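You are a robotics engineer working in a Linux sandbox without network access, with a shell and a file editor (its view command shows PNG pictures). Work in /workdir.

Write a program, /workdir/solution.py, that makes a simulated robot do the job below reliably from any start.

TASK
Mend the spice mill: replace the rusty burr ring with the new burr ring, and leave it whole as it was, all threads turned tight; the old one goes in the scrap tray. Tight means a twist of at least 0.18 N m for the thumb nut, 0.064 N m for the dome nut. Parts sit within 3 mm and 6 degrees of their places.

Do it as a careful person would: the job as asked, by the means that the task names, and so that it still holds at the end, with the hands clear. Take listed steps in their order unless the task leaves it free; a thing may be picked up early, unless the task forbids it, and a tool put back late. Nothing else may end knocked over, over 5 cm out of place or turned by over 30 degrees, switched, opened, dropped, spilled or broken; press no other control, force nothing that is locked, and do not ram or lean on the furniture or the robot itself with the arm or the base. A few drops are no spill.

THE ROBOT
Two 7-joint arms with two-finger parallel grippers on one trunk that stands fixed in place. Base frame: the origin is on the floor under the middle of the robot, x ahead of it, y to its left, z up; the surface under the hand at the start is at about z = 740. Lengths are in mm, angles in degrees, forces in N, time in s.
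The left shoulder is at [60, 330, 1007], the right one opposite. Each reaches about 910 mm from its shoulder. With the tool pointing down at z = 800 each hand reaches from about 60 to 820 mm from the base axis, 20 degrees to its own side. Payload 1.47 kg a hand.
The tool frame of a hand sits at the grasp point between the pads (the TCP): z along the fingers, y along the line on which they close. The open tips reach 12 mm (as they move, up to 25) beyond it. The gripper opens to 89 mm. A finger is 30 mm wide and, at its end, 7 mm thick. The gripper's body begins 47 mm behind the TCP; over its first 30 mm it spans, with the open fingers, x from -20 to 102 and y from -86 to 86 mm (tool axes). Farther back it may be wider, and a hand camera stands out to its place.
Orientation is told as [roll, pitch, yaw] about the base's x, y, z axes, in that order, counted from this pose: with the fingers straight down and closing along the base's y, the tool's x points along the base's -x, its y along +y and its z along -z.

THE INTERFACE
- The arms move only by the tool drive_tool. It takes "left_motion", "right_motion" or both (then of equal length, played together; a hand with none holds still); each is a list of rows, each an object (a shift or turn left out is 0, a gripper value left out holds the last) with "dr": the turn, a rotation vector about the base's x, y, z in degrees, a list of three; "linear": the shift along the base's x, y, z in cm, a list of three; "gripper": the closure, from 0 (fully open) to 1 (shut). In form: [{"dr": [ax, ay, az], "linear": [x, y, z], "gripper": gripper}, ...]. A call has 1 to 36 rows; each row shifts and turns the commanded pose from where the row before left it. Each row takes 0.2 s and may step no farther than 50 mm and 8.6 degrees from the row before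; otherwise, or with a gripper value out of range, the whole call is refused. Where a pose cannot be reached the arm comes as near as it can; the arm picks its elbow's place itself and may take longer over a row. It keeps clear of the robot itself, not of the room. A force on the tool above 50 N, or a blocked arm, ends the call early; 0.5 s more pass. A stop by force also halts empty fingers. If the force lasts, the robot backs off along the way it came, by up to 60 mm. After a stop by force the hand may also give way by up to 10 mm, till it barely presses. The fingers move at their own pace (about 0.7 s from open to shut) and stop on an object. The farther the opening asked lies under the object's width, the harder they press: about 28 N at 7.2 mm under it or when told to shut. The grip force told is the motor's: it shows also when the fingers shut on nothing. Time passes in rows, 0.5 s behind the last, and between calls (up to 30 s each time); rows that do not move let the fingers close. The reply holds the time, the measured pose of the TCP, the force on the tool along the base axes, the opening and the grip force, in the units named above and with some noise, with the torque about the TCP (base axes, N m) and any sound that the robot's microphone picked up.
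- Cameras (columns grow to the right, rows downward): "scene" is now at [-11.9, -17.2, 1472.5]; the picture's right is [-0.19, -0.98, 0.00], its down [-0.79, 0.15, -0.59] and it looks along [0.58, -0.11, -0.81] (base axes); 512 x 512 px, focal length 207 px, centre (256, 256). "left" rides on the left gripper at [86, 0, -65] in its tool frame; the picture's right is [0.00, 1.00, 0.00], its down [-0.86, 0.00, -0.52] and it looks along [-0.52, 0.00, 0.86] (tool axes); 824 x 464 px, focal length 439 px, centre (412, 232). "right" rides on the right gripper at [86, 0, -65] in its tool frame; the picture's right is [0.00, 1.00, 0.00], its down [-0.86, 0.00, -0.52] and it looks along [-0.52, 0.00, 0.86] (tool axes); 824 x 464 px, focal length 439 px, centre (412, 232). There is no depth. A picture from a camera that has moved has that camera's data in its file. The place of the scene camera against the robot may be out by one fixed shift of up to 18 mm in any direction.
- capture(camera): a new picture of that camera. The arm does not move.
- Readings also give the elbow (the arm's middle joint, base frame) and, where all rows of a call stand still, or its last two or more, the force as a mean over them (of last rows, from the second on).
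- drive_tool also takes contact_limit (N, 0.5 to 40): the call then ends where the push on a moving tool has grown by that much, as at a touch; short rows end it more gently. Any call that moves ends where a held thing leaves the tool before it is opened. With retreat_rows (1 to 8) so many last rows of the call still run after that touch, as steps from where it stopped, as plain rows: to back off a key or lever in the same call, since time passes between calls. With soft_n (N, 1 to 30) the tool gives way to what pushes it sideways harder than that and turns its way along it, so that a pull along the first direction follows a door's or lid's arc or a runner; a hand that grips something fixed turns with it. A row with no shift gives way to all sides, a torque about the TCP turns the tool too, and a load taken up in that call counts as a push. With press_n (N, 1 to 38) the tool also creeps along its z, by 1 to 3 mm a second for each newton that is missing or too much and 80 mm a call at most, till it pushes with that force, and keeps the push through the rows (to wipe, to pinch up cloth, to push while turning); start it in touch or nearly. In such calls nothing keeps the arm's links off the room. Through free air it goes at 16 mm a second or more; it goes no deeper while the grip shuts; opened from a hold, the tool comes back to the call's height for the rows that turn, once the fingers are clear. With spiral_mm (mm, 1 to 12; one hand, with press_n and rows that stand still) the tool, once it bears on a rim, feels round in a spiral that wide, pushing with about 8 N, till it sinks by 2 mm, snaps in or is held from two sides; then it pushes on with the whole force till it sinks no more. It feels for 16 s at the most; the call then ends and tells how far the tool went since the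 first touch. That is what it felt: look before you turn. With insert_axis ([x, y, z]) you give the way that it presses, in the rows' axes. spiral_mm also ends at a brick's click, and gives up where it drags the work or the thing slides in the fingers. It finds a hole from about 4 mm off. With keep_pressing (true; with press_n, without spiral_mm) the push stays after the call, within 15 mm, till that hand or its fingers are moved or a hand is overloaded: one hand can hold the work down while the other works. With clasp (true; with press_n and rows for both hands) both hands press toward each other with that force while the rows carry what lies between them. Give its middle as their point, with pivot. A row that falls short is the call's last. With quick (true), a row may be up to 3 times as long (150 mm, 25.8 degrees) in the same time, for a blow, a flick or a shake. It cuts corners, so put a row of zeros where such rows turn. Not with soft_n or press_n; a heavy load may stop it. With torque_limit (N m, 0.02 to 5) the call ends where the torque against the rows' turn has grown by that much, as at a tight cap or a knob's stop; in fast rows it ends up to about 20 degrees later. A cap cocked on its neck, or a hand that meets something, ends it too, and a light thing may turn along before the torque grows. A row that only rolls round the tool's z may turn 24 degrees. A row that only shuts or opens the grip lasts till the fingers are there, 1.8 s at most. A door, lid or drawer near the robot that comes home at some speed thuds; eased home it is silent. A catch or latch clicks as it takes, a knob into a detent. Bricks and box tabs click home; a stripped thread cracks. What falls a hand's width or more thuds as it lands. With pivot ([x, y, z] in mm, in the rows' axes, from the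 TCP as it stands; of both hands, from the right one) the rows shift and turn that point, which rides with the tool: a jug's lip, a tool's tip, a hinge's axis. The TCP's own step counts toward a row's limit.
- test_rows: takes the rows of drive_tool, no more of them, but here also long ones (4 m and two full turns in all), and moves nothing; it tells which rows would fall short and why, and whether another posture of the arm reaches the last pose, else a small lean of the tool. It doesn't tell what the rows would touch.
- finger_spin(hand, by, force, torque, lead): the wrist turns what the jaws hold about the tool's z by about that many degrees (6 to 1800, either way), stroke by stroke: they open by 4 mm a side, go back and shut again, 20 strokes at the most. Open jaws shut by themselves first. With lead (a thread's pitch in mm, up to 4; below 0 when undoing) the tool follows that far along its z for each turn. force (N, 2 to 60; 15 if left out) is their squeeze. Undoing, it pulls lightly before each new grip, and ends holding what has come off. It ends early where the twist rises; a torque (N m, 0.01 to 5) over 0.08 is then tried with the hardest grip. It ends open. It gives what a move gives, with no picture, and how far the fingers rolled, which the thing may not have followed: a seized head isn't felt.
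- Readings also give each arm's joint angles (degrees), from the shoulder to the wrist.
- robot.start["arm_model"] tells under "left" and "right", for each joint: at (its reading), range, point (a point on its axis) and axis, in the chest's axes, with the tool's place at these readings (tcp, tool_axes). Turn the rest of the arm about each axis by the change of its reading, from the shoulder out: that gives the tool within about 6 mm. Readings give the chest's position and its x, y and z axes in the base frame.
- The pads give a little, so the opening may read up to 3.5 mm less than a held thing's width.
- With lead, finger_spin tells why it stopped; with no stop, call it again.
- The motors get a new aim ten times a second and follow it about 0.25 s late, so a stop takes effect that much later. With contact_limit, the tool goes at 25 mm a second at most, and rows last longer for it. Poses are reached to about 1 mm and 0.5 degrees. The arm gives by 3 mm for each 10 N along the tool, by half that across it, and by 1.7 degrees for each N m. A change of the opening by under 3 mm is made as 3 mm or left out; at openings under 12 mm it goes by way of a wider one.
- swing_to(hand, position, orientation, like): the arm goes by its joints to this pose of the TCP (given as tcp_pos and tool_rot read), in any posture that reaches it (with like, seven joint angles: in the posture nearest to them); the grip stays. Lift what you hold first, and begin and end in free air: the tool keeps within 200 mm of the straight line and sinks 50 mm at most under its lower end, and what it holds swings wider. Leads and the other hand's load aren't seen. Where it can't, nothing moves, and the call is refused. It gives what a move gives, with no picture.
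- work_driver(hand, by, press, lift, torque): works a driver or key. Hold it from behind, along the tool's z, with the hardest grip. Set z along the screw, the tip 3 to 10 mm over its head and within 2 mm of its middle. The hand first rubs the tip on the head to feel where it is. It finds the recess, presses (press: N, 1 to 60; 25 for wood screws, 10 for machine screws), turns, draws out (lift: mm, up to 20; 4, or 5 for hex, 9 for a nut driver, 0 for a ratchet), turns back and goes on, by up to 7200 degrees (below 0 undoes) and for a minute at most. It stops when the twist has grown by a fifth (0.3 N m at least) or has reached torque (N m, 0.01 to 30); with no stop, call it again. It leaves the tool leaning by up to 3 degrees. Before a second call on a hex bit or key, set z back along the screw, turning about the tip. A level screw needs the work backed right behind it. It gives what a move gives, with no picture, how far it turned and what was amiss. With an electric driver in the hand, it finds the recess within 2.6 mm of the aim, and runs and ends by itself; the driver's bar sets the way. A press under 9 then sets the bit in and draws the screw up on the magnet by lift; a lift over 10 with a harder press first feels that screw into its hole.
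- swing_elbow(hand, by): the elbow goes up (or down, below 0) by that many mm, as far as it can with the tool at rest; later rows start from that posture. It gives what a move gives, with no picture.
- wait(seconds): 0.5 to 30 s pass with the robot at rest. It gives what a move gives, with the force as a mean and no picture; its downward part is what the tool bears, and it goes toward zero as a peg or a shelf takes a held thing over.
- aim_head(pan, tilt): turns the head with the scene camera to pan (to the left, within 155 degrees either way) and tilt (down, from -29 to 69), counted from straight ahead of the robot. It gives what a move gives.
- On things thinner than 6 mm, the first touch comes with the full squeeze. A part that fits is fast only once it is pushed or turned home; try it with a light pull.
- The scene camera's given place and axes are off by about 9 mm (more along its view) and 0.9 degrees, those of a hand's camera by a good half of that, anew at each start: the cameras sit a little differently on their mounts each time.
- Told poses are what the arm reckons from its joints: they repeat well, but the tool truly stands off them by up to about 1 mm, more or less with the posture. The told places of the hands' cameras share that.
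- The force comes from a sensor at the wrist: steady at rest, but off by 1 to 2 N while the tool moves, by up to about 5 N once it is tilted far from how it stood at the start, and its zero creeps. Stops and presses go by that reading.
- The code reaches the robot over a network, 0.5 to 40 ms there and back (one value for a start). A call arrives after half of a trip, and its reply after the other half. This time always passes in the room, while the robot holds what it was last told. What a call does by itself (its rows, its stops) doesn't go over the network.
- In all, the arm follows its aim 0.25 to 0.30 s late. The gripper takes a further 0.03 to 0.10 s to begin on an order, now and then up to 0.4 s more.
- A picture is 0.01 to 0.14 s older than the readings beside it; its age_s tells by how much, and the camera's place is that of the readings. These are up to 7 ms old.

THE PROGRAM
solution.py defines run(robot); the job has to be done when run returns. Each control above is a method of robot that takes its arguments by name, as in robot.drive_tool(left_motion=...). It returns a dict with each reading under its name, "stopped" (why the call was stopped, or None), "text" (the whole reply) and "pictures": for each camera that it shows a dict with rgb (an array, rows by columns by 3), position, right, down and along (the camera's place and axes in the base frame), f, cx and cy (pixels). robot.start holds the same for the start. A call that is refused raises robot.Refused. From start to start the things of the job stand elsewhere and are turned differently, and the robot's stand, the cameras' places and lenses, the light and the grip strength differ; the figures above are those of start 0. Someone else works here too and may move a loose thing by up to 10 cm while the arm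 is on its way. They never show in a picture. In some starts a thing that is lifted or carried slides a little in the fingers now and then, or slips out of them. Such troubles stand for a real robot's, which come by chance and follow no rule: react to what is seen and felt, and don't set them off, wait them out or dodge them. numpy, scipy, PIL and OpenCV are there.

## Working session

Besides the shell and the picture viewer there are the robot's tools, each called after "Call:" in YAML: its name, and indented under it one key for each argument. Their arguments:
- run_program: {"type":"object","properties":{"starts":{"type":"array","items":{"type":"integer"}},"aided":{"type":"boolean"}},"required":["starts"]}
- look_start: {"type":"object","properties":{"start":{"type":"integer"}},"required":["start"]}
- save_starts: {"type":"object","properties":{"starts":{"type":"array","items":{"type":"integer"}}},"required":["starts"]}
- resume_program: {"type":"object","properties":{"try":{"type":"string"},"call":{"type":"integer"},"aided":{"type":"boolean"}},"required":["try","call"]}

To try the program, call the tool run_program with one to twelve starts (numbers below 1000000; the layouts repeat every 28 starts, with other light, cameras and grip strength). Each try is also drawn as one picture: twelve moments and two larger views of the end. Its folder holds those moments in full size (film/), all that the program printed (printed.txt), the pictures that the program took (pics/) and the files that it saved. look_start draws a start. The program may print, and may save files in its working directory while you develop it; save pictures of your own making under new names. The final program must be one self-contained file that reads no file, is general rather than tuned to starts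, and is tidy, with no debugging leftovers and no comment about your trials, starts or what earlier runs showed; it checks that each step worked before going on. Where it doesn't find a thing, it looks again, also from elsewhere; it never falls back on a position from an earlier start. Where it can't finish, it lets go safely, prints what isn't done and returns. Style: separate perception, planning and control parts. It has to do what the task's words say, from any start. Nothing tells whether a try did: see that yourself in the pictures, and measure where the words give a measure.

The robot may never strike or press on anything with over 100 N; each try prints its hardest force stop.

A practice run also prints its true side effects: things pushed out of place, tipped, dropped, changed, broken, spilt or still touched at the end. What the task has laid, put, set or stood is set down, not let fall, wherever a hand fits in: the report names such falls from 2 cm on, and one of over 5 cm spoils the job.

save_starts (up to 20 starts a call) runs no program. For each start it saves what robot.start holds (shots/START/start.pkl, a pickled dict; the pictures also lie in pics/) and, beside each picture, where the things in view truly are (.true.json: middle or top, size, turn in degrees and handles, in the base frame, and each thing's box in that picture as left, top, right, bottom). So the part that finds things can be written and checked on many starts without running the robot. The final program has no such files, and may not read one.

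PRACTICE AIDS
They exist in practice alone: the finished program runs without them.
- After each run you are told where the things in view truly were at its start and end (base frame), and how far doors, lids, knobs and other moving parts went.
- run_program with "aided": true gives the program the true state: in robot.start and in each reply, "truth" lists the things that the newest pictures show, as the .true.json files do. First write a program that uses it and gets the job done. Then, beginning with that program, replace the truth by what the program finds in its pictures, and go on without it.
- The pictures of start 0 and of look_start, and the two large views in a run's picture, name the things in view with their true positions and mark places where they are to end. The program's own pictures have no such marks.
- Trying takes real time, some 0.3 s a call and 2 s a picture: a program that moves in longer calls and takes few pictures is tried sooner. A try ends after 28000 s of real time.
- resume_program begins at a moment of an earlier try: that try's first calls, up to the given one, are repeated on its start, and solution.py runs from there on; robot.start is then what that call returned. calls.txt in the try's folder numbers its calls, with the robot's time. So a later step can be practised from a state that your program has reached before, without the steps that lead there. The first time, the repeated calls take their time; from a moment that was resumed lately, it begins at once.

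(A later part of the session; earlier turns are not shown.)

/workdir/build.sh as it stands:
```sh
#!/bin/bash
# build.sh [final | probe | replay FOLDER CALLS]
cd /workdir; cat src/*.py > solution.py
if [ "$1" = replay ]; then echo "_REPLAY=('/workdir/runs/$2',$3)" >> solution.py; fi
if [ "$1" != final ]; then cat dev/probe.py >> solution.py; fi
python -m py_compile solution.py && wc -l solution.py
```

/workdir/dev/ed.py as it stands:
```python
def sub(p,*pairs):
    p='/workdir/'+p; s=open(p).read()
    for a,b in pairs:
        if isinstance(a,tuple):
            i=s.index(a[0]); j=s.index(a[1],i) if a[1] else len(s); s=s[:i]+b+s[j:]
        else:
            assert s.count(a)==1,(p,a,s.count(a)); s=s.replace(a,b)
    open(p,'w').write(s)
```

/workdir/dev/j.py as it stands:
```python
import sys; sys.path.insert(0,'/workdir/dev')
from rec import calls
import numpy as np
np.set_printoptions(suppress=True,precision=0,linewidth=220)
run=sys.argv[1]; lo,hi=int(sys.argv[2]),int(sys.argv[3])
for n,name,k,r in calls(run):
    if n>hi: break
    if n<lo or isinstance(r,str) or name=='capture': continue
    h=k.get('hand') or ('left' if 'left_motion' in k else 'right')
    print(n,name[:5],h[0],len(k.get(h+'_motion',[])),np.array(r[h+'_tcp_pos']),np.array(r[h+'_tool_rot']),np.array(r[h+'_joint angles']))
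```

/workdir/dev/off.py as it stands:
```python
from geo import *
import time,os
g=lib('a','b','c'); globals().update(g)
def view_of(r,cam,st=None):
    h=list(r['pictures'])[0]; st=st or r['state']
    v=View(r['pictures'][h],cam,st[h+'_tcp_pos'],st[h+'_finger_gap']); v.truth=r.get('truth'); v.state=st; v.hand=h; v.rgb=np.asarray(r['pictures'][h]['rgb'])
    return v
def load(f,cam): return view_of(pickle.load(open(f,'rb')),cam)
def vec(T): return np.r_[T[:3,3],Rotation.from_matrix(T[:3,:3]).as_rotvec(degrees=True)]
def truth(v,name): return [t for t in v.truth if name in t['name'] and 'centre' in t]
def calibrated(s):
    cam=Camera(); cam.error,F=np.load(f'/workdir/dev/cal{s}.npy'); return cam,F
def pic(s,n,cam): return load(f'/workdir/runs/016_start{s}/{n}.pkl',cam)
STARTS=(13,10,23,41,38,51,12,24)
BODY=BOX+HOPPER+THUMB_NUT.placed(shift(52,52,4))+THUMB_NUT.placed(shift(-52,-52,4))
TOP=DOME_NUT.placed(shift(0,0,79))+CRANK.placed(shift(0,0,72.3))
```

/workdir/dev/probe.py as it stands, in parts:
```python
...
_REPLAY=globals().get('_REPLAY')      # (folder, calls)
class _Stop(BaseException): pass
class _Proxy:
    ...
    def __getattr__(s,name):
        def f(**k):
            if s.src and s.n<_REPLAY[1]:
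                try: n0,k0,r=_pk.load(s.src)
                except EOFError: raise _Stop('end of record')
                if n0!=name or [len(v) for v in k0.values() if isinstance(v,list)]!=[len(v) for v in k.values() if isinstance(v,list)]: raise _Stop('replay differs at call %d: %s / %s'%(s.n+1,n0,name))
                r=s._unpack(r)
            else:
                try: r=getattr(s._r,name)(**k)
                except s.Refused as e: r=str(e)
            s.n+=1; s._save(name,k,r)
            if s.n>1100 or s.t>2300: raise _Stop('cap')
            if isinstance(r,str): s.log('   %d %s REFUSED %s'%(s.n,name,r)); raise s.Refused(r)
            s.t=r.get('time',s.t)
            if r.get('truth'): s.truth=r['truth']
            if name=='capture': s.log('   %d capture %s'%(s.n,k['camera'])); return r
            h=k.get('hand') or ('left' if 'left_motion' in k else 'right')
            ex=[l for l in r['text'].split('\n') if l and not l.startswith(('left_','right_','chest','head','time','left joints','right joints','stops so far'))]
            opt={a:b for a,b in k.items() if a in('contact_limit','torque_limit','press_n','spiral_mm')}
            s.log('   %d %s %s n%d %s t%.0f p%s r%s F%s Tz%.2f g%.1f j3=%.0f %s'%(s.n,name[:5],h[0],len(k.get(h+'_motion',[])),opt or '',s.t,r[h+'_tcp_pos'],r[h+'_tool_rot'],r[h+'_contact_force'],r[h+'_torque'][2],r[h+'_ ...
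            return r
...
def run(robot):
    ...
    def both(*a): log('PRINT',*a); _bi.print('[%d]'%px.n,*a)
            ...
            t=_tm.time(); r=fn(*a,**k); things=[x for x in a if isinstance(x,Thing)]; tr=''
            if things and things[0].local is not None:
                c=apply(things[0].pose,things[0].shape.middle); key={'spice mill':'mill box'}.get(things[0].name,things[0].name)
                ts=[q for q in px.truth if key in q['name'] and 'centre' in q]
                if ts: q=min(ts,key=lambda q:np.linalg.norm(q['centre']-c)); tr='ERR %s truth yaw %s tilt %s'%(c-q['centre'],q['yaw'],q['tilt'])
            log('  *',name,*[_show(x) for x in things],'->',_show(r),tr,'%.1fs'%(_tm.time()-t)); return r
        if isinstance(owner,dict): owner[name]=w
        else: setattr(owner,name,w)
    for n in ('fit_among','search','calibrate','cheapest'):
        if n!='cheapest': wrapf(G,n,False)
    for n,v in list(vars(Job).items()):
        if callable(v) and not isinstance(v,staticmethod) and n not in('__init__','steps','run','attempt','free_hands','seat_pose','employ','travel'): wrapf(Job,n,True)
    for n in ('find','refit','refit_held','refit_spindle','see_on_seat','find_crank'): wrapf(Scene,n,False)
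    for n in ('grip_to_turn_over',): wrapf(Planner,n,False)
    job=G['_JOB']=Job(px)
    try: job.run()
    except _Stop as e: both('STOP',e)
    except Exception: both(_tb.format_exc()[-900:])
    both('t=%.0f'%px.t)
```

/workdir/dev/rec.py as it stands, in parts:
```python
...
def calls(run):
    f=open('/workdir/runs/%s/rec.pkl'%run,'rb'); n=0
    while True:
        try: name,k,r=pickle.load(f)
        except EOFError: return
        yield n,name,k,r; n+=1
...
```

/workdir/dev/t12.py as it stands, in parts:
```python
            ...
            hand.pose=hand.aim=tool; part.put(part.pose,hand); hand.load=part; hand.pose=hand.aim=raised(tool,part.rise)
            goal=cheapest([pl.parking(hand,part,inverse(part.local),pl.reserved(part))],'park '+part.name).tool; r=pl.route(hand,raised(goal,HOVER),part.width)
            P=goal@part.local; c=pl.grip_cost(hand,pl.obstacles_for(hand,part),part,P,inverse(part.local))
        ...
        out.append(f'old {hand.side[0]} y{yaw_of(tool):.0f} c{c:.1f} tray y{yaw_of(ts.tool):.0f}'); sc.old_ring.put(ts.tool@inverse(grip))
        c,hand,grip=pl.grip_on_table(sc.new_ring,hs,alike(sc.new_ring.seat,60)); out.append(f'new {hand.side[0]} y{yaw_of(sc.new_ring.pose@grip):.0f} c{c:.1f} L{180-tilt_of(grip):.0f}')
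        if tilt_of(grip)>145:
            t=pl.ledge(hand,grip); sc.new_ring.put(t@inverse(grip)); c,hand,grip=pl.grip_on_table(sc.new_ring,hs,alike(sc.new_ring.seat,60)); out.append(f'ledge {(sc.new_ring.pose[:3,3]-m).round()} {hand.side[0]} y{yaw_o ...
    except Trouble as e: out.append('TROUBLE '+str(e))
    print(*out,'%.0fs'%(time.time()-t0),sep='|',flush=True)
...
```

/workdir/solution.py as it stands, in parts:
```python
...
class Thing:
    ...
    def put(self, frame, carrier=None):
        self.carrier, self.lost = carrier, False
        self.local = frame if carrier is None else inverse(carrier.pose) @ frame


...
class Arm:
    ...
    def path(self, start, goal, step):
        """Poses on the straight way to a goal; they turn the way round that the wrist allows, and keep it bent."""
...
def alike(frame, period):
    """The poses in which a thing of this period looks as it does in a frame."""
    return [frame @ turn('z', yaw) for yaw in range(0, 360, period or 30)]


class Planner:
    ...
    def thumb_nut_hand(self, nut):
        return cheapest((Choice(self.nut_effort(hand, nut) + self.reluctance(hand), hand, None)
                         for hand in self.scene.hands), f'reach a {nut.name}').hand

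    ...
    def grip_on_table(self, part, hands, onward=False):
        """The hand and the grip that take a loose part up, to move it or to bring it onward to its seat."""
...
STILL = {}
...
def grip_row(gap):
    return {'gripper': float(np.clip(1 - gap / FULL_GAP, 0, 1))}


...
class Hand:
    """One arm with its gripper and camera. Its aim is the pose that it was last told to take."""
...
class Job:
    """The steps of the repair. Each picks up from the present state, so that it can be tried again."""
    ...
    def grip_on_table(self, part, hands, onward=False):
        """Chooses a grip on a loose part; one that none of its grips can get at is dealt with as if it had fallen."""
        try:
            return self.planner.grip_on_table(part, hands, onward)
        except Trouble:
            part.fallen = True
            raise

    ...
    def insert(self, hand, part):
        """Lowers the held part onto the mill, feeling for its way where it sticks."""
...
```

```bash
cd /workdir && python - <<'E'
import sys; sys.path.insert(0,'dev')
from ed import sub
sub('dev/probe.py',
("if s.n>1100 or s.t>2300: raise _Stop('cap')","if s.n>(1700 if _DROPS else 1300) or s.t>(5500 if _DROPS else 3800): raise _Stop('cap')"),
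("class _Stop(","_DROPS=globals().get('_DROPS')\nclass _Stop("),
("    job=G['_JOB']=Job(px)\n","""    if _DROPS:
        rng=np.random.default_rng(int(np.asarray(px.start['pictures']['left']['rgb']).sum())); plain=Hand.drive; dropped=collections.Counter()
        def drive(self,rows,**o):
            part=self.load
            if part and len(rows)>=3 and 'press_n' not in o and not part.fallen and not dropped[id(part)]:
                hit=np.flatnonzero(rng.random(min(len(rows),34))<_DROPS*(0.5 if part.name=='hopper' else 1))
                if len(hit):
                    k=int(hit[0]); dropped[id(part)]+=1; g=self.gap
                    rows=[dict(r) for r in rows[:k+2]]; rows[k].update(grip_row(g+8))
                    plain(self,rows+[STILL],**o); both('TEST DROP',part.name,part.centre)
                    return plain(self,[grip_row(max(g-9,0))])
            return plain(self,rows,**o)
        Hand.drive=drive
    job=G['_JOB']=Job(px)
"""),
("for n in ('find','refit',","for n in ('find','see_fallen','refit',"),
("for n in ('fit_among','search','calibrate','cheapest'):","for n in ('fit_among','calibrate','cheapest'):"))
sub('build.sh',('if [ "$1" != final ]','if [ "$1" = drops ]; then echo "_DROPS=$2" >> solution.py; fi\nif [ "$1" != final ]'))
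sub('dev/t12.py',("pl.grip_on_table(sc.new_ring,hs,alike(sc.new_ring.seat,60)); out.append(f'new","pl.grip_on_table(sc.new_ring,hs,True); out.append(f'new"),
("pl.grip_on_table(sc.new_ring,hs,alike(sc.new_ring.seat,60)); out.append(f'ledge","pl.grip_on_table(sc.new_ring,hs,True); out.append(f'ledge"),
("part.width)","part.girth)"),
("    except Trouble as e:","""        sc.new_ring.put(sc.new_ring.seat,sc.mill)
        for part in sc.parts[4::-1]:
            hands=[w] if part in (sc.dome_nut,sc.crank) else [pl.thumb_nut_hand(part)] if isinstance(part,Nut) else hs
            if part is sc.dome_nut: h.pose=hold.tool
            c,hand,grip=pl.grip_on_table(part,hands,True); out.append(f'{part.name[:2]}{c:.1f}'+('' if any(grip is g for g in part.grips) else 'SPARE')); part.put(part.seat,part.base)
    except Trouble as e:"""))
E
cd dev; (python t12.py $(seq 0 13) > /tmp/a.txt 2>&1 & python t12.py $(seq 14 27) > /tmp/b.txt 2>&1; wait); cat /tmp/a.txt /tmp/b.txt | awk -F'|' '{printf "%s ", substr($1,1,3); for(i=NF-5;i<=NF;i++) printf "%s|",$i; print ""}'
```

```text
0 m ho0.0|th1.4|th0.0|cr0.0|do0.4|4s|
1 m ho0.9|th0.6|th1.1|cr0.0|do0.2|9s|
2 m ho0.0|th0.0|th0.5|cr0.0|do0.0|5s|
3 m ho0.0|th1.5|th0.6|cr0.2|do0.0|9s|
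4 m ho0.9|th0.6|th1.0|cr0.6|do0.1|4s|
5 m ho0.9|th0.0|th0.7|cr0.3|do0.0|10s|
6 m ho0.0|th0.6|th0.2|cr0.0|do1.1|5s|
7 m ho0.6|th0.6|th0.0|cr0.0|do0.2|5s|
8 m ho0.0|th0.0|th0.2|cr0.0|do1.2|7s|
9 m ho0.9|th0.2|th0.6|cr0.0|do0.0|12s|
10  ho0.0|th0.6|th0.0|cr0.2|do1.7|5s|
11  ho0.9|th0.6|th1.1|cr0.6|do0.1|4s|
12  ho0.0|th0.8|th0.6|cr0.0|do0.0|5s|
13  ho0.0|th0.6|th0.0|cr1.6|do0.2|4s|
14  ho0.0|th0.1|th1.8|cr0.0|do0.8|5s|
15  ho0.0|th0.1|th1.3|cr0.0|do0.3|3s|
16  ho0.9|th0.6|th0.6|cr0.0|do2.4|5s|
17  ho0.0|th0.0|th1.0|cr0.9|do0.4|6s|
18  ho0.0|th1.5|th0.2|cr0.0|do0.9|5s|
19  ho0.9|th0.6|th0.6|cr0.5|do0.1|5s|
20  ho1.0|th0.6|th0.3|cr0.0|do0.0|9s|
21  ho0.0|th0.0|th0.8|cr0.4|do0.0|6s|
22  ho0.0|th0.0|th0.4|cr0.0|do0.0|5s|
23  ho0.0|th0.0|th0.0|cr0.0|do0.4|4s|
24  ho0.0|th0.0|th0.0|cr0.3|do1.5|5s|
25  ho0.2|th0.6|th0.0|cr0.4|do0.0|9s|
26  ho0.5|th1.7|th0.0|cr0.6|do0.9|4s|
27  ho0.0|th0.0|th0.7|cr0.0|do0.2|4s|
```

```bash
cd /workdir && ./build.sh drops 0.004
```

```text
2377 solution.py
```

Call:
run_program:
  starts: [226,228,230,232,233,238,239,242,243,244]
  aided: true

```text
start 226: the program ran to its end; ended at 2150 s after 1013 calls; force stops 0; side effects: none; picture: runs/022_start226/film.png
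truly, at the start (base frame, mm): spice drawer middle [555.0, 195.0, 771.0], turned -180.0 degrees; burr spindle middle [555.0, 170.0, 861.0], turned -180.0 degrees; new burr ring middle [581.0, 36.0, 753.0], turned 9.0 degrees; hopper middle [555.0, 170.0, 858.0], turned -180.0 degrees; crank handle middle [513.0, 170.0, 912.0], turned -180.0 degrees; thumb nut middle [607.0, 222.0, 833.0], turned -180.0 degrees; thumb nut middle [503.0, 118.0, 833.0], turned -180.0 degrees; dome nut middle [554.0, 170.0, 911.0], turned -180.0 degrees; rusty burr ring middle [555.0, 170.0, 823.0], turned -180.0 degrees; scrap tray top [375.0, 102.0, 744.0], turned -180.0 degrees; mill leaflet middle [575.0, -108.0, 873.0], turned -180.0 degrees; scrap tray middle [375.0, 102.0, 753.0], turned -180.0 degrees; spice mill box middle [555.0, 170.0, 790.0], turned -180.0 degrees
truly, at the end (base frame, mm): burr spindle middle [555.0, 172.0, 861.0], turned 174.0 degrees; new burr ring middle [555.0, 171.0, 823.0], turned 60.0 degrees; hopper middle [555.0, 172.0, 858.0], turned -180.0 degrees; crank handle middle [512.0, 170.0, 913.0], turned -178.0 degrees; thumb nut middle [606.0, 223.0, 833.0], turned 151.0 degrees; thumb nut middle [502.0, 119.0, 833.0], turned 137.0 degrees; dome nut middle [554.0, 172.0, 911.0], turned -2.0 degrees; rusty burr ring middle [376.0, 102.0, 757.0], turned -30.0 degrees; scrap tray top [375.0, 102.0, 744.0], turned -180.0 degrees; folded yellow t-shirt middle [522.0, -547.0, 771.0], turned 1.0 degrees; folded yellow t-shirt middle [530.0, -536.0, 750.0], turned -1.0 degrees
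[308] TEST DROP rusty burr ring [554.4 170.2 881.5]
[309] Trying to take off the rusty burr ring: the rusty burr ring slipped out of the fingers.
[390] TEST DROP new burr ring [554.5 104.1 945.8]
[391] Trying to put on the new burr ring: the new burr ring slipped out of the fingers.
[458] Trying to put on the thumb nut: the thumb nut was not where it had been seen.
[543] Trying to put on the thumb nut: the thumb nut was not found.
[637] Trying to put on the thumb nut: the thumb nut was not where it had been seen.
[791] The thumb nut is tight at 0.30 N m after 6.1 turns.
[803] TEST DROP thumb nut [682.9  90.2 834.2]
[804] Trying to put on the thumb nut: the thumb nut slipped out of the fingers.
[916] The thumb nut is tight at 0.40 N m after 6.1 turns.
[1001] The dome nut is tight at 0.19 N m after 6.1 turns.
[1013] The mill is mended, and the rusty ring is in the scrap tray.
[1013] t=2150

start 228: the program ran to its end; ended at 1740 s after 848 calls; force stops 0; side effects: none; picture: runs/022_start228/film.png
truly, at the start (base frame, mm): spice drawer middle [655.0, -5.0, 771.0], turned -180.0 degrees; burr spindle middle [655.0, -30.0, 861.0], turned -180.0 degrees; new burr ring middle [812.0, -72.0, 753.0], turned 75.0 degrees; hopper middle [655.0, -30.0, 858.0], turned -180.0 degrees; crank handle middle [613.0, -30.0, 912.0], turned -180.0 degrees; thumb nut middle [707.0, 22.0, 833.0], turned -180.0 degrees; thumb nut middle [603.0, -82.0, 833.0], turned -180.0 degrees; dome nut middle [655.0, -30.0, 911.0], turned -180.0 degrees; rusty burr ring middle [655.0, -30.0, 823.0], turned 180.0 degrees; scrap tray top [460.0, -88.0, 744.0], turned 176.0 degrees; scrap tray middle [460.0, -88.0, 753.0], turned 176.0 degrees
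truly, at the end (base frame, mm): hopper middle [655.0, -29.0, 858.0], turned 180.0 degrees; crank handle middle [611.0, -37.0, 908.0], turned -171.0 degrees; thumb nut middle [602.0, -82.0, 833.0], turned 20.0 degrees; dome nut middle [654.0, -30.0, 914.0], turned -160.0 degrees; rusty burr ring middle [461.0, -87.0, 757.0], turned 146.0 degrees; scrap tray top [460.0, -88.0, 744.0], turned 176.0 degrees
[402] TEST DROP new burr ring [615.6  11.2 856.6]
[403] Trying to put on the new burr ring: the new burr ring slipped out of the fingers.
[465] TEST DROP hopper [655.  -29.9 881.5]
[470] Trying to put on the hopper: the hopper did not go onto its seat.
[581] The thumb nut is tight at 0.29 N m after 6.3 turns.
[681] The thumb nut is tight at 0.33 N m after 6.2 turns.
[729] TEST DROP dome nut [ 692.4 -143.1  940.5]
[730] Trying to put on the dome nut: the dome nut slipped out of the fingers.
[766] Trying to put on the dome nut: the crank was not seen.
[769] Trying to put on the dome nut: the crank was not seen.
[772] Trying to put on the dome nut: the crank was not seen.
[775] Trying to put on the dome nut: the crank was not seen.
[778] Trying to put on the dome nut: the crank was not seen.
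[836] The dome nut is tight at 0.18 N m after 5.5 turns.
[848] The mill is mended, and the rusty ring is in the scrap tray.
[848] t=1740

start 230: the program ran to its end; ended at 1135 s after 480 calls; force stops 0; side effects: none; picture: runs/022_start230/film.png
truly, at the start (base frame, mm): spice drawer middle [605.0, 45.0, 771.0], turned -180.0 degrees; burr spindle middle [605.0, 20.0, 861.0], turned -180.0 degrees; new burr ring middle [821.0, 75.0, 753.0], turned 166.0 degrees; hopper middle [605.0, 20.0, 858.0], turned -180.0 degrees; crank handle middle [563.0, 20.0, 912.0], turned -180.0 degrees; thumb nut middle [657.0, 72.0, 833.0], turned -180.0 degrees; thumb nut middle [553.0, -32.0, 833.0], turned -180.0 degrees; dome nut middle [605.0, 20.0, 911.0], turned -180.0 degrees; rusty burr ring middle [605.0, 20.0, 823.0], turned -180.0 degrees; scrap tray top [417.0, -58.0, 744.0], turned -169.0 degrees; scrap tray middle [417.0, -58.0, 753.0], turned -169.0 degrees; mill leaflet middle [625.0, -258.0, 873.0], turned -180.0 degrees; spice mill box middle [605.0, 20.0, 790.0], turned -180.0 degrees
truly, at the end (base frame, mm): spice drawer middle [605.0, 45.0, 771.0], turned -180.0 degrees; burr spindle middle [605.0, 20.0, 861.0], turned 180.0 degrees; new burr ring middle [821.0, 75.0, 753.0], turned 166.0 degrees; hopper middle [605.0, 20.0, 858.0], turned -180.0 degrees; crank handle middle [560.0, 21.0, 903.0], turned -180.0 degrees; thumb nut middle [657.0, 72.0, 833.0], turned -180.0 degrees; thumb nut middle [553.0, -32.0, 833.0], turned -180.0 degrees; dome nut middle [774.0, 13.0, 750.0], turned -164.0 degrees; rusty burr ring middle [605.0, 20.0, 823.0], turned -180.0 degrees; scrap tray top [417.0, -58.0, 744.0], turned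 -169.0 degrees; mill leaflet middle [625.0, -258.0, 873.0], turned -180.0 degrees
[80] TEST DROP dome nut [732.6  91.4 940.6]
[81] Trying to take off the dome nut: the dome nut slipped out of the fingers.
[152] Trying to take off the dome nut: the dome nut was not where it had been seen.
[278] TEST DROP crank [563.3  20.4 927. ]
[279] Trying to take off the crank: the crank slipped out of the fingers.
[317] Trying to take off the crank: the crank was not where it had been seen.
[357] Trying to take off the crank: the crank was not where it had been seen.
[374] Trying to take off the crank: the crank was not found.
[398] Trying to take off the crank: the crank was not found.
[424] Trying to take off the crank: the crank was not found.
[476] Trying to take off the crank: the crank was not found.
[480] Not done: take off the crank; take off the thumb nut; take off the thumb nut; take off the hopper; take off the rusty burr ring; put on the new burr ring; put on the hopper; put on the thumb nut; put on the thumb nut; put on the crank; put on the dome nut; clear the hands
[480] t=1134

start 232: the program ran to its end; ended at 1752 s after 866 calls; force stops 0; side effects: none; picture: runs/022_start232/film.png
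truly, at the start (base frame, mm): spice drawer middle [655.0, 195.0, 771.0], turned -180.0 degrees; new burr ring middle [825.0, 80.0, 753.0], turned -12.0 degrees; hopper middle [655.0, 170.0, 858.0], turned -180.0 degrees; crank handle middle [613.0, 170.0, 912.0], turned -180.0 degrees; thumb nut middle [707.0, 222.0, 833.0], turned -180.0 degrees; thumb nut middle [603.0, 118.0, 833.0], turned -180.0 degrees; dome nut middle [655.0, 170.0, 911.0], turned -180.0 degrees; rusty burr ring middle [655.0, 170.0, 823.0], turned 180.0 degrees; scrap tray top [458.0, 128.0, 744.0], turned -176.0 degrees; mill leaflet middle [615.0, -111.0, 873.0], turned 180.0 degrees; scrap tray middle [458.0, 128.0, 753.0], turned -176.0 degrees
truly, at the end (base frame, mm): burr spindle middle [652.0, 170.0, 861.0], turned 172.0 degrees; new burr ring middle [653.0, 171.0, 823.0], turned -120.0 degrees; hopper middle [653.0, 170.0, 858.0], turned -180.0 degrees; crank handle middle [610.0, 170.0, 913.0], turned 180.0 degrees; thumb nut middle [705.0, 223.0, 833.0], turned -168.0 degrees; thumb nut middle [602.0, 119.0, 833.0], turned -19.0 degrees; dome nut middle [652.0, 170.0, 911.0], turned -63.0 degrees; rusty burr ring middle [459.0, 128.0, 757.0], turned -26.0 degrees; scrap tray top [458.0, 128.0, 744.0], turned -176.0 degrees
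[194] TEST DROP thumb nut [687.8  56.7 920. ]
[195] Trying to take off the thumb nut: the thumb nut slipped out of the fingers.
[571] Trying to put on the thumb nut: the thumb nut slipped out of the fingers.
[678] The thumb nut is tight at 0.37 N m after 6.1 turns.
[773] The thumb nut is tight at 0.37 N m after 6.1 turns.
[855] The dome nut is tight at 0.37 N m after 6.1 turns.
[866] The mill is mended, and the rusty ring is in the scrap tray.
[866] t=1752

start 233: the program ran to its end; ended at 637 s after 301 calls; force stops 0; side effects: none; picture: runs/022_start233/film.png
truly, at the start (base frame, mm): spice drawer middle [555.0, 45.0, 771.0], turned -180.0 degrees; burr spindle middle [555.0, 20.0, 861.0], turned -180.0 degrees; new burr ring middle [682.0, -81.0, 753.0], turned -16.0 degrees; hopper middle [555.0, 20.0, 858.0], turned -180.0 degrees; crank handle middle [513.0, 20.0, 912.0], turned -180.0 degrees; thumb nut middle [607.0, 72.0, 833.0], turned -180.0 degrees; thumb nut middle [503.0, -32.0, 833.0], turned -180.0 degrees; dome nut middle [555.0, 20.0, 911.0], turned -180.0 degrees; rusty burr ring middle [555.0, 20.0, 823.0], turned 180.0 degrees; scrap tray top [379.0, -20.0, 744.0], turned -153.0 degrees; mill leaflet middle [575.0, -259.0, 873.0], turned -180.0 degrees; scrap tray middle [379.0, -20.0, 753.0], turned -153.0 degrees
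truly, at the end (base frame, mm): new burr ring middle [682.0, -81.0, 753.0], turned -16.0 degrees; hopper middle [555.0, 20.0, 858.0], turned 180.0 degrees; crank handle middle [491.0, -116.0, 760.0], turned 30.0 degrees; thumb nut middle [596.0, -109.0, 747.0], turned -59.0 degrees; thumb nut middle [457.0, -71.0, 747.0], turned 124.0 degrees; dome nut middle [643.0, 148.0, 750.0], turned -126.0 degrees; rusty burr ring middle [555.0, 20.0, 823.0], turned -180.0 degrees; scrap tray top [379.0, -20.0, 744.0], turned -153.0 degrees; mill leaflet middle [575.0, -259.0, 873.0], turned -180.0 degrees
[275] TEST DROP thumb nut [442.7 -87.  896.1]
[276] Trying to take off the thumb nut: the thumb nut slipped out of the fingers.
[297] Trying to take off the thumb nut: found no way to take up the fallen thumb nut.
[297] Trying to take off the thumb nut: found no way to take up the fallen thumb nut.
[297] Trying to take off the thumb nut: found no way to take up the fallen thumb nut.
[297] Trying to take off the thumb nut: found no way to take up the fallen thumb nut.
[297] Trying to take off the thumb nut: found no way to take up the fallen thumb nut.
[297] Trying to take off the thumb nut: found no way to take up the fallen thumb nut.
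[301] Not done: take off the thumb nut; take off the hopper; take off the rusty burr ring; put on the new burr ring; put on the hopper; put on the thumb nut; put on the thumb nut; put on the crank; put on the dome nut; clear the hands
[301] t=637

start 238: the program ran to its end; ended at 2045 s after 804 calls; force stops 0; side effects: none; picture: runs/022_start238/film.png
truly, at the start (base frame, mm): spice drawer middle [605.0, 45.0, 771.0], turned -180.0 degrees; burr spindle middle [605.0, 20.0, 861.0], turned -180.0 degrees; new burr ring middle [763.0, 31.0, 753.0], turned -88.0 degrees; hopper middle [605.0, 20.0, 858.0], turned -180.0 degrees; crank handle middle [563.0, 20.0, 912.0], turned -180.0 degrees; thumb nut middle [657.0, 72.0, 833.0], turned -180.0 degrees; thumb nut middle [553.0, -32.0, 833.0], turned -180.0 degrees; dome nut middle [605.0, 20.0, 911.0], turned -180.0 degrees; rusty burr ring middle [605.0, 20.0, 823.0], turned -180.0 degrees; scrap tray top [423.0, -51.0, 744.0], turned 160.0 degrees; scrap tray middle [423.0, -51.0, 753.0], turned 160.0 degrees; mill leaflet middle [625.0, -258.0, 873.0], turned -180.0 degrees; spice mill box middle [605.0, 20.0, 790.0], turned -180.0 degrees
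truly, at the end (base frame, mm): burr spindle middle [605.0, 21.0, 861.0], turned -176.0 degrees; new burr ring middle [763.0, 31.0, 753.0], turned -88.0 degrees; hopper middle [412.0, 117.0, 776.0], turned -180.0 degrees; crank handle middle [535.0, -115.0, 760.0], turned 30.0 degrees; thumb nut middle [613.0, -116.0, 747.0], turned -26.0 degrees; thumb nut middle [517.0, -93.0, 747.0], turned 103.0 degrees; dome nut middle [733.0, 109.0, 750.0], turned -92.0 degrees; rusty burr ring middle [605.0, 21.0, 823.0], turned -180.0 degrees; scrap tray top [423.0, -51.0, 744.0], turned 160.0 degrees; mill leaflet middle [624.0, -273.0, 873.0], turned -177.0 degrees
[320] TEST DROP rusty burr ring [605.   20.5 850. ]
[321] Trying to take off the rusty burr ring: the rusty burr ring slipped out of the fingers.
[411] Trying to take off the rusty burr ring: the rusty burr ring was not found.
[492] Trying to take off the rusty burr ring: the rusty burr ring was not found.
[568] Trying to take off the rusty burr ring: the rusty burr ring was not found.
[650] Trying to take off the rusty burr ring: the rusty burr ring was not found.
[726] Trying to take off the rusty burr ring: the rusty burr ring was not found.
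[801] Trying to take off the rusty burr ring: the rusty burr ring was not found.
[804] Not done: take off the rusty burr ring; put on the new burr ring; put on the hopper; put on the thumb nut; put on the thumb nut; put on the crank; put on the dome nut; clear the hands
[804] t=2045

start 239: the program ran to its end; ended at 1398 s after 648 calls; force stops 1, the hardest at 50 N; side effects: none; picture: runs/022_start239/film.png
truly, at the start (base frame, mm): spice drawer middle [505.0, 195.0, 771.0], turned -180.0 degrees; burr spindle middle [505.0, 170.0, 861.0], turned -180.0 degrees; new burr ring middle [717.0, 234.0, 753.0], turned -29.0 degrees; hopper middle [505.0, 170.0, 858.0], turned -180.0 degrees; crank handle middle [463.0, 170.0, 912.0], turned -180.0 degrees; thumb nut middle [557.0, 222.0, 833.0], turned -180.0 degrees; thumb nut middle [453.0, 118.0, 833.0], turned -180.0 degrees; dome nut middle [505.0, 170.0, 911.0], turned -180.0 degrees; rusty burr ring middle [505.0, 170.0, 823.0], turned 180.0 degrees; scrap tray top [318.0, 133.0, 744.0], turned 168.0 degrees; mill leaflet middle [525.0, -109.0, 873.0], turned -180.0 degrees; spice mill box middle [505.0, 170.0, 790.0], turned -180.0 degrees; scrap tray middle [318.0, 133.0, 753.0], turned 168.0 degrees
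truly, at the end (base frame, mm): spice drawer middle [505.0, 195.0, 771.0], turned 180.0 degrees; burr spindle middle [491.0, 197.0, 856.0], turned -164.0 degrees; new burr ring middle [503.0, 171.0, 830.0], turned -62.0 degrees; hopper middle [681.0, 114.0, 776.0], turned 180.0 degrees; crank handle middle [402.0, 34.0, 760.0], turned 0.0 degrees; dome nut middle [640.0, 210.0, 750.0], turned -153.0 degrees; rusty burr ring middle [318.0, 133.0, 757.0], turned 138.0 degrees; scrap tray top [318.0, 133.0, 744.0], turned 168.0 degrees; folded yellow t-shirt middle [472.0, -547.0, 771.0], turned 1.0 degrees; folded yellow t-shirt middle [479.0, -536.0, 750.0], turned -1.0 degrees; mill leaflet middle [495.0, -132.0, 873.0], turned -165.0 degrees; spice mill box middle [505.0, 170.0, 790.0], turned 180.0 degrees
[112] TEST DROP crank [392.3  34.1 865.4]
[113] Trying to take off the crank: the crank slipped out of the fingers.
[122] Trying to take off the crank: the left hand met something on its way.
[127] Trying to take off the crank: the crank was not where it had been seen.
[171] Trying to take off the crank: the crank was not found.
[233] Trying to take off the crank: the crank was not found.
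[282] Trying to take off the crank: found no way to take up the crank.
[524] TEST DROP hopper [681.7 113.9 781.5]
[571] TEST DROP new burr ring [505.4 168.9 891.4]
[572] Trying to put on the new burr ring: the new burr ring slipped out of the fingers.
[599] Trying to put on the new burr ring: the new burr ring was not between the fingers.
[608] Trying to put on the new burr ring: the new burr ring was not between the fingers.
[617] Trying to put on the new burr ring: the new burr ring was not between the fingers.
[626] Trying to put on the new burr ring: the new burr ring was not between the fingers.
[635] Trying to put on the new burr ring: the new burr ring was not between the fingers.
[644] Trying to put on the new burr ring: the new burr ring was not between the fingers.
[648] Not done: put on the new burr ring; put on the hopper; put on the thumb nut; put on the thumb nut; put on the crank; put on the dome nut; clear the hands
[648] t=1398

start 242: the program ran to its end; ended at 1816 s after 902 calls; force stops 0; side effects: none; picture: runs/022_start242/film.png
truly, at the start (base frame, mm): spice drawer middle [655.0, 145.0, 771.0], turned -180.0 degrees; burr spindle middle [655.0, 120.0, 861.0], turned -180.0 degrees; new burr ring middle [508.0, 98.0, 753.0], turned 99.0 degrees; hopper middle [655.0, 120.0, 858.0], turned -180.0 degrees; crank handle middle [613.0, 120.0, 912.0], turned -180.0 degrees; thumb nut middle [707.0, 172.0, 833.0], turned -180.0 degrees; thumb nut middle [603.0, 68.0, 833.0], turned -180.0 degrees; dome nut middle [655.0, 120.0, 911.0], turned -180.0 degrees; rusty burr ring middle [655.0, 120.0, 823.0], turned 180.0 degrees; scrap tray top [475.0, 0.0, 744.0], turned -180.0 degrees; scrap tray middle [475.0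, 0.0, 753.0], turned -180.0 degrees; mill leaflet middle [675.0, -159.0, 873.0], turned -180.0 degrees
truly, at the end (base frame, mm): burr spindle middle [653.0, 120.0, 861.0], turned 170.0 degrees; new burr ring middle [654.0, 121.0, 823.0], turned 60.0 degrees; hopper middle [654.0, 120.0, 858.0], turned 180.0 degrees; crank handle middle [611.0, 121.0, 913.0], turned 178.0 degrees; thumb nut middle [706.0, 173.0, 833.0], turned -70.0 degrees; thumb nut middle [602.0, 68.0, 833.0], turned 88.0 degrees; dome nut middle [653.0, 120.0, 911.0], turned -68.0 degrees; rusty burr ring middle [475.0, 1.0, 757.0], turned 30.0 degrees; scrap tray top [475.0, 0.0, 744.0], turned 180.0 degrees
[294] TEST DROP hopper [455.1 207.8 835.2]
[295] Trying to take off the hopper: the hopper slipped out of the fingers.
[494] The thumb nut is tight at 0.30 N m after 6.1 turns.
[506] TEST DROP thumb nut [687.8  -1.  850.8]
[507] Trying to put on the thumb nut: the thumb nut slipped out of the fingers.
[566] Trying to put on the thumb nut: the thumb nut was not where it had been seen.
[625] Trying to put on the thumb nut: the thumb nut was not where it had been seen.
[814] The thumb nut is tight at 0.44 N m after 6.1 turns.
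[892] The dome nut is tight at 0.28 N m after 6.1 turns.
[902] The mill is mended, and the rusty ring is in the scrap tray.
[902] t=1816

start 243: the program ran to its end; ended at 1339 s after 581 calls; force stops 0; side effects: spice crank on the floor; picture: runs/022_start243/film.png
truly, at the start (base frame, mm): spice drawer middle [655.0, -5.0, 771.0], turned -180.0 degrees; burr spindle middle [655.0, -30.0, 861.0], turned -180.0 degrees; new burr ring middle [448.0, -32.0, 753.0], turned -150.0 degrees; hopper middle [655.0, -30.0, 858.0], turned -180.0 degrees; crank handle middle [613.0, -30.0, 912.0], turned -180.0 degrees; thumb nut middle [707.0, 22.0, 833.0], turned -180.0 degrees; thumb nut middle [603.0, -82.0, 833.0], turned -180.0 degrees; dome nut middle [655.0, -30.0, 911.0], turned -180.0 degrees; rusty burr ring middle [655.0, -30.0, 823.0], turned 180.0 degrees; scrap tray top [461.0, -136.0, 744.0], turned 176.0 degrees; scrap tray middle [461.0, -136.0, 753.0], turned 176.0 degrees; spice mill box middle [655.0, -30.0, 790.0], turned -180.0 degrees
truly, at the end (base frame, mm): new burr ring middle [448.0, -32.0, 753.0], turned -150.0 degrees; hopper middle [655.0, -30.0, 858.0], turned -180.0 degrees; thumb nut middle [603.0, -82.0, 833.0], turned -180.0 degrees; scrap tray top [461.0, -136.0, 744.0], turned 176.0 degrees
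[92] TEST DROP dome nut [655.4 -28.7 921.7]
[99] Trying to take off the dome nut: the right hand did not get where it was sent.
[127] TEST DROP crank [607.4 -16.1 949.6]
[128] Trying to take off the crank: the crank slipped out of the fingers.
[196] Trying to take off the crank: the crank was not found.
[271] Trying to take off the crank: the crank was not found.
[347] Trying to take off the crank: the crank was not found.
[420] Trying to take off the crank: the crank was not found.
[495] Trying to take off the crank: the crank was not found.
[575] Trying to take off the crank: the crank was not found.
[581] Not done: take off the crank; take off the thumb nut; take off the thumb nut; take off the hopper; take off the rusty burr ring; put on the new burr ring; put on the hopper; put on the thumb nut; put on the thumb nut; put on the crank; put on the dome nut; clear the hands
[581] t=1339

start 244: the program ran to its end; ended at 688 s after 293 calls; force stops 0; side effects: none; picture: runs/022_start244/film.png
truly, at the start (base frame, mm): spice drawer middle [555.0, 45.0, 771.0], turned -180.0 degrees; burr spindle middle [555.0, 20.0, 861.0], turned -180.0 degrees; new burr ring middle [693.0, -91.0, 753.0], turned 80.0 degrees; hopper middle [555.0, 20.0, 858.0], turned -180.0 degrees; crank handle middle [513.0, 20.0, 912.0], turned -180.0 degrees; thumb nut middle [607.0, 72.0, 833.0], turned -180.0 degrees; thumb nut middle [503.0, -32.0, 833.0], turned -180.0 degrees; dome nut middle [555.0, 20.0, 911.0], turned -180.0 degrees; rusty burr ring middle [555.0, 20.0, 823.0], turned -180.0 degrees; scrap tray top [388.0, -12.0, 744.0], turned -170.0 degrees; mill leaflet middle [592.0, -260.0, 873.0], turned 180.0 degrees; scrap tray middle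 [388.0, -12.0, 753.0], turned -170.0 degrees; spice mill box middle [555.0, 20.0, 790.0], turned -180.0 degrees
truly, at the end (base frame, mm): new burr ring middle [693.0, -91.0, 753.0], turned 80.0 degrees; hopper middle [555.0, 20.0, 858.0], turned -180.0 degrees; crank handle middle [429.0, -65.0, 765.0], turned -157.0 degrees; thumb nut middle [503.0, -32.0, 833.0], turned -180.0 degrees; scrap tray top [387.0, -6.0, 744.0], turned -166.0 degrees; mill leaflet middle [592.0, -260.0, 873.0], turned 180.0 degrees
[106] TEST DROP crank [ 433.9 -107.5  854.8]
[107] Trying to take off the crank: the crank slipped out of the fingers.
[169] Trying to take off the crank: found no way to take up the crank.
[218] Trying to take off the crank: the crank slipped out of the fingers.
[243] Trying to take off the crank: the crank was not where it had been seen.
[261] Trying to take off the crank: found no way to take up the crank.
[268] Trying to take off the crank: the crank was not between the fingers.
[290] Trying to take off the crank: the crank was not where it had been seen.
[293] Not done: take off the crank; take off the thumb nut; take off the thumb nut; take off the hopper; take off the rusty burr ring; put on the new burr ring; put on the hopper; put on the thumb nut; put on the thumb nut; put on the crank; put on the dome nut; clear the hands
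[293] t=688
```

```bash
cd /workdir; W=150 dev/ll 022_start239 113 127; python dev/j.py 022_start239 119 123; cat > dev/moved.py <<'E'
import sys; sys.path.insert(0,'/workdir/dev')
from rec import calls
import numpy as np
for run in sys.argv[2:]:
    last=None
    for n,name,k,r in calls(run):
        if isinstance(r,str): continue
        for t in r.get('truth') or []:
            if sys.argv[1] in t['name'] and 'centre' in t and name=='capture':
                c=(tuple(t['centre']),t['yaw'],t['tilt'])
                if last is None or np.abs(np.array(c[0])-last[0]).max()>2: print(run,n,c); last=c
E
python dev/moved.py leaflet 022_start238 022_start239 021_start205 022_start244
```

```text
 113 n1 t255 p[402.2 34.3 872] r[-0.1 -2.6 179.3] F[0 -0.3 0.2] Tz-0.01 g4.8
PRINT Trying to take off the crank: the crank slipped out of the fingers.
== take_off crank
== recover crank
== send_home right
== search_for left crank .
== look_round left  .
 114 n5 t256 p[402.5 34.2 990.6] r[-0.1 -2.5 179.3] F[-0.3 -0.3 0.3] Tz0.01 g4.8
 115 n1 t258 p[402.6 34.4 990.6] r[-0.1 -2.6 179.3] F[-0.1 -0.4 0.3] Tz0.01 g88.4
 116 n20 t262 p[392.8 34.2 990] r[0.1 -0.1 58.3] F[0 -0.3 0.2] Tz0.00 g88.4
 117 swing l n0 t264 p[392.5 34.1 990.1] r[0.1 -0.1 58.4] F[-0.1 -0.3 0.2] Tz0.01 g88.4
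 118 capture left
 119 n20 t268 p[392.4 34.2 990.1] r[0.2 0 178.5] F[-0.1 -0.2 0.3] Tz0.00 g88.4
 120 capture left
 * see_fallen crank -> seen([355.9 -100.8 740.3] yaw -0.4 tilt 0 sup 0.50/234) ERR [-90.7 21.1 111.5] ty -175 tilt 77 4.7s
 * find crank -> True ERR [-167.6 -113.5 6.1] ty -175 tilt 77 4.7s
== look_round left   110
 121 n25 t278 p[276.6 -100.7 989.8] r[0 -0.2 26.7] F[0 -0.4 0.3] Tz0.00 g88.4
 122 n2 t279 p[276.5 -100.7 962.7] r[-0.1 -0.2 26.7] F[0.2 -0.7 0.3] Tz0.01 g88.4 row 2 : the force on the tool passed its limit at 50 N (the readings
PRINT Trying to take off the crank: the left hand met something on its way.
== take_off crank
== recover crank
 * grip_to_turn_over crank -> choice(4.4 left [-80 0 43] yaw -180 tilt 0) ERR [-167.6 -113.5 6.1] ty -175 tilt 77 0.2s
== pick_up crank choice(4.4 left [-80 0 43] yaw -180 tilt 0)
== send_home right
 123 n1 t281 p[276.7 -100.4 962.2] r[0 -0.2 26.8] F[0 -0.6 0.2] Tz0.01 g38
 124 n25 t286 p[276.9 -100.1 962.5] r[0.3 0.1 179.7] F[0 -0.2 0.2] Tz0.00 g38
 125 n4 t288 p[276.3 -100.6 887.7] r[0.3 0.1 179.6] F[0.1 -0.2 0.4] Tz0.01 g38
 126 n13 {cl: 10} t291 p[276.6 -100.3 828.2] r[0.5 0.4 179.8] F[-0.3 1.1 2.1] Tz0.15 g38
 127 capture left
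 * fit_among -> seen([366.1 -99.2 740.3] yaw 11.8 tilt 0 sup 0.10/273) 0.1s
 * refit crank -> False ERR [-167.6 -113.5 6.1] ty -175 tilt 77 0.1s
PRINT Trying to take off the crank: the crank was not where it had been seen.
== take_off crank
== recover crank
== send_home right
== search_for left crank .
== look_round left  .
119 drive l 20 [392.  34. 990.] [  0.   0. 178.] [ 32.  -6.   9. 119.   1.  66.  39.]
121 drive l 25 [ 277. -101.  990.] [ 0. -0. 27.] [ 45.   2.  19. 111.  -1.  67. -89.]
122 drive l 2 [ 276. -101.  963.] [-0. -0. 27.] [ 45.   3.  19. 115.  -1.  63. -89.]
123 drive l 1 [ 277. -100.  962.] [ 0. -0. 27.] [ 45.   3.  19. 115.  -1.  63. -89.]
022_start238 9 ((625.0, -258.0, 873.0), -180.0, 0)
022_start238 334 ((624.0, -261.0, 873.0), -180.0, 0)
022_start238 340 ((624.0, -265.0, 873.0), -179.0, 0)
022_start238 438 ((623.0, -269.0, 873.0), -178.0, 0)
022_start238 460 ((624.0, -272.0, 873.0), -178.0, 0)
022_start239 9 ((525.0, -109.0, 873.0), -180.0, 0)
022_start239 127 ((525.0, -118.0, 873.0), -179.0, 0)
022_start239 230 ((495.0, -132.0, 873.0), -165.0, 0)
021_start205 7 ((575.0, -259.0, 873.0), -180.0, 0)
021_start205 427 ((574.0, -268.0, 873.0), -179.0, 0)
022_start244 9 ((592.0, -260.0, 873.0), 180.0, 0)
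```

```bash
cd /workdir && W=120 dev/ll 022_start238 321 340 | grep -v "^==" ; W=140 dev/ll 021_start205 214 223 | grep -v "^=="; python dev/j.py 022_start238 326 340
```

```text
 321 n1 t657 p[600.4 17.1 880.6] r[-0.2 40 -150.6] F[1.8 -1.6 -1] Tz0.22 g35.7
PRINT Trying to take off the rusty burr ring: the rusty burr ring slipped out of the fingers.
 322 n5 t659 p[600.5 16.9 991.1] r[-0.1 40 -150.5] F[1.6 -1.4 -1.2] Tz0.19 g35.7
 323 n1 t660 p[600.4 16.8 990.9] r[-0.1 40 -150.5] F[1.7 -1.4 -0.9] Tz0.20 g88.9
 324 n24 t665 p[605.1 19.4 991] r[0.1 0.1 70.1] F[0 0.2 -0.2] Tz-0.01 g88.9
 325 swing l n0 t666 p[605 20.2 990.2] r[0 0.1 70.1] F[0.2 0.1 -0.2] Tz0.01 g88.9
 326 n2 {cl: 10} t667 p[605 20.2 990.1] r[0.1 0.1 70.1] F[0.1 0.2 0] Tz0.00 g88.9
 327 capture left
 328 n20 t672 p[604.9 20.4 990.6] r[0.1 0 -169.6] F[0 0 -0.2] Tz0.01 g88.9
 329 capture left
 * see_fallen rusty burr ring -> seen([551.6 -198.4 763.1] yaw -198.5 tilt 80 sup 0.69/180) ERR [-0 -0.4 26.9] ty -180 t
 * find rusty burr ring -> True ERR [-65.6 -215.3 -57.6] ty -180 tilt 0 19.8s
 330 n24 t696 p[538 -193 989.8] r[-7.2 0 42.8] F[0.1 -0.3 -0.2] Tz0.01 g88.9
 331 n3 t697 p[538.3 -193.5 935.4] r[-6.1 0 42.6] F[0.4 -0.1 -0.4] Tz0.01 g88.9
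 332 n13 {cl: 10} t701 p[539.7 -193.2 876.4] r[-6.3 0 42.7] F[1.1 1.6 2.1] Tz0.08 g89.7
 333 n2 {cl: 10} t702 p[537.5 -193.1 875.3] r[-5.8 0.1 42.4] F[1.3 1.6 2.4] Tz0.07 g89.7
 334 capture left
 335 n2 t702 p[536.8 -193.5 889.5] r[-5.6 0.1 42.2] F[0.2 -0.3 -0.2] Tz0.01 g88.9
 336 n15 t706 p[536.8 -193.4 890.3] r[0.2 6.1 132.5] F[0.2 -0.4 -0.4] Tz0.01 g88.9
 337 n5 {cl: 10} t708 p[536.7 -193.5 875.5] r[0.4 6.2 132.4] F[-0.1 1.3 2.3] Tz-0.05 g89.7
 338 n2 {cl: 10} t709 p[538.7 -192.3 874.3] r[0.2 5.8 132.3] F[0.4 0.9 0.9] Tz-0.03 g89.3
 339 n2 {cl: 10} t710 p[537.8 -193.3 875.3] r[-0.1 6.3 132.7] F[0.5 0.9 1.2] Tz-0.01 g89.3
 340 capture left
 214 capture left
 * search -> seen([555 -106.2 739.4] yaw -0.9 tilt 0 sup 0.73/378) 0.6s
 * search -> seen([562.4 -98 752.6] yaw -131.8 tilt 90 sup 0.32/382) 3.4s
 * search -> seen([553.6 -107.7 753.4] yaw 1.6 tilt 180 sup 0.34/530) 0.5s
 * find thumb nut -> True ERR [1 0.8 -0.6] ty -32 tilt 0 4.7s
 215 n1 t498 p[555.1 -106.4 856.6] r[-0.2 0 -131.2] F[0.7 0.5 0.8] Tz-0.02 g34.7
 216 n23 t504 p[554.7 -106.1 856] r[0 -0.1 89.1] F[0.6 0.5 0.6] Tz-0.02 g34.7
 217 n10 {cl: 10} t506 p[554.7 -106 812.6] r[0 -0.1 89.1] F[0.7 0.7 0.8] Tz-0.02 g34.7
 218 capture left
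 * fit_among -> seen([554.8 -105.9 739.4] yaw -3.5 tilt 0 sup 0.69/157) 0.1s
 * refit thumb nut -> True ERR [0.8 1.1 -0.6] ty -32 tilt 0 0.1s
 219 n2 t507 p[554.4 -106 803.2] r[-0.2 0 86.6] F[1.4 0.6 0.9] Tz-0.01 g34.7
 220 n12 {cl: 5} t510 p[554.8 -105.8 768.5] r[-0.2 0 86.6] F[0.7 1 0.5] Tz-0.02 g34.7
 221 n1 t511 p[554.8 -105.8 768.5] r[-0.2 0 86.6] F[0.7 0.7 0.3] Tz-0.02 g16
 222 n1 t512 p[554.8 -105.8 768.5] r[-0.2 0 86.6] F[0.8 0.8 0.5] Tz-0.02 g34.7
PRINT Trying to take off the thumb nut: the thumb nut was not between the fingers.
 223 n8 t515 p[554.6 -106.5 990.3] r[-0.2 0 86.6] F[0.6 0.1 0.2] Tz-0.02 g34.7
326 drive l 2 [605.  20. 990.] [ 0.  0. 70.] [ 27.  32.   4.  69.  -2.  79. -79.]
328 drive l 20 [605.  20. 991.] [   0.    0. -170.] [ 38.  32. -13.  69.   7.  79.  36.]
330 drive l 24 [ 538. -193.  990.] [-7.  0. 43.] [ 42.  50.  14.  41. -11.  82. -86.]
331 drive l 3 [ 538. -194.  935.] [-6.  0. 43.] [ 41.  50.  14.  51. -12.  74. -85.]
332 drive l 13 [ 540. -193.  876.] [-6.  0. 43.] [ 41.  51.  12.  59. -10.  65. -85.]
333 drive l 2 [ 538. -193.  875.] [-6.  0. 42.] [ 41.  51.  12.  59. -10.  65. -86.]
335 drive l 2 [ 537. -194.  890.] [-6.  0. 42.] [ 41.  51.  12.  57. -10.  68. -86.]
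336 drive l 15 [ 537. -193.  890.] [  0.   6. 132.] [49. 49. -2. 59.  2. 66. -1.]
337 drive l 5 [ 537. -194.  876.] [  0.   6. 132.] [48. 50. -2. 60.  2. 64. -1.]
338 drive l 2 [ 539. -192.  874.] [  0.   6. 132.] [48. 50. -2. 59.  2. 65. -1.]
339 drive l 2 [ 538. -193.  875.] [ -0.   6. 133.] [49. 50. -2. 60.  2. 64. -0.]
```

```bash
cd /workdir && python - <<'E'
from PIL import Image
im=Image.open('runs/022_start238/film.png'); print(im.size)
im.thumbnail((1500,1500)); im.save('dev/v.png')
E
```

```text
(1280, 1000)
```

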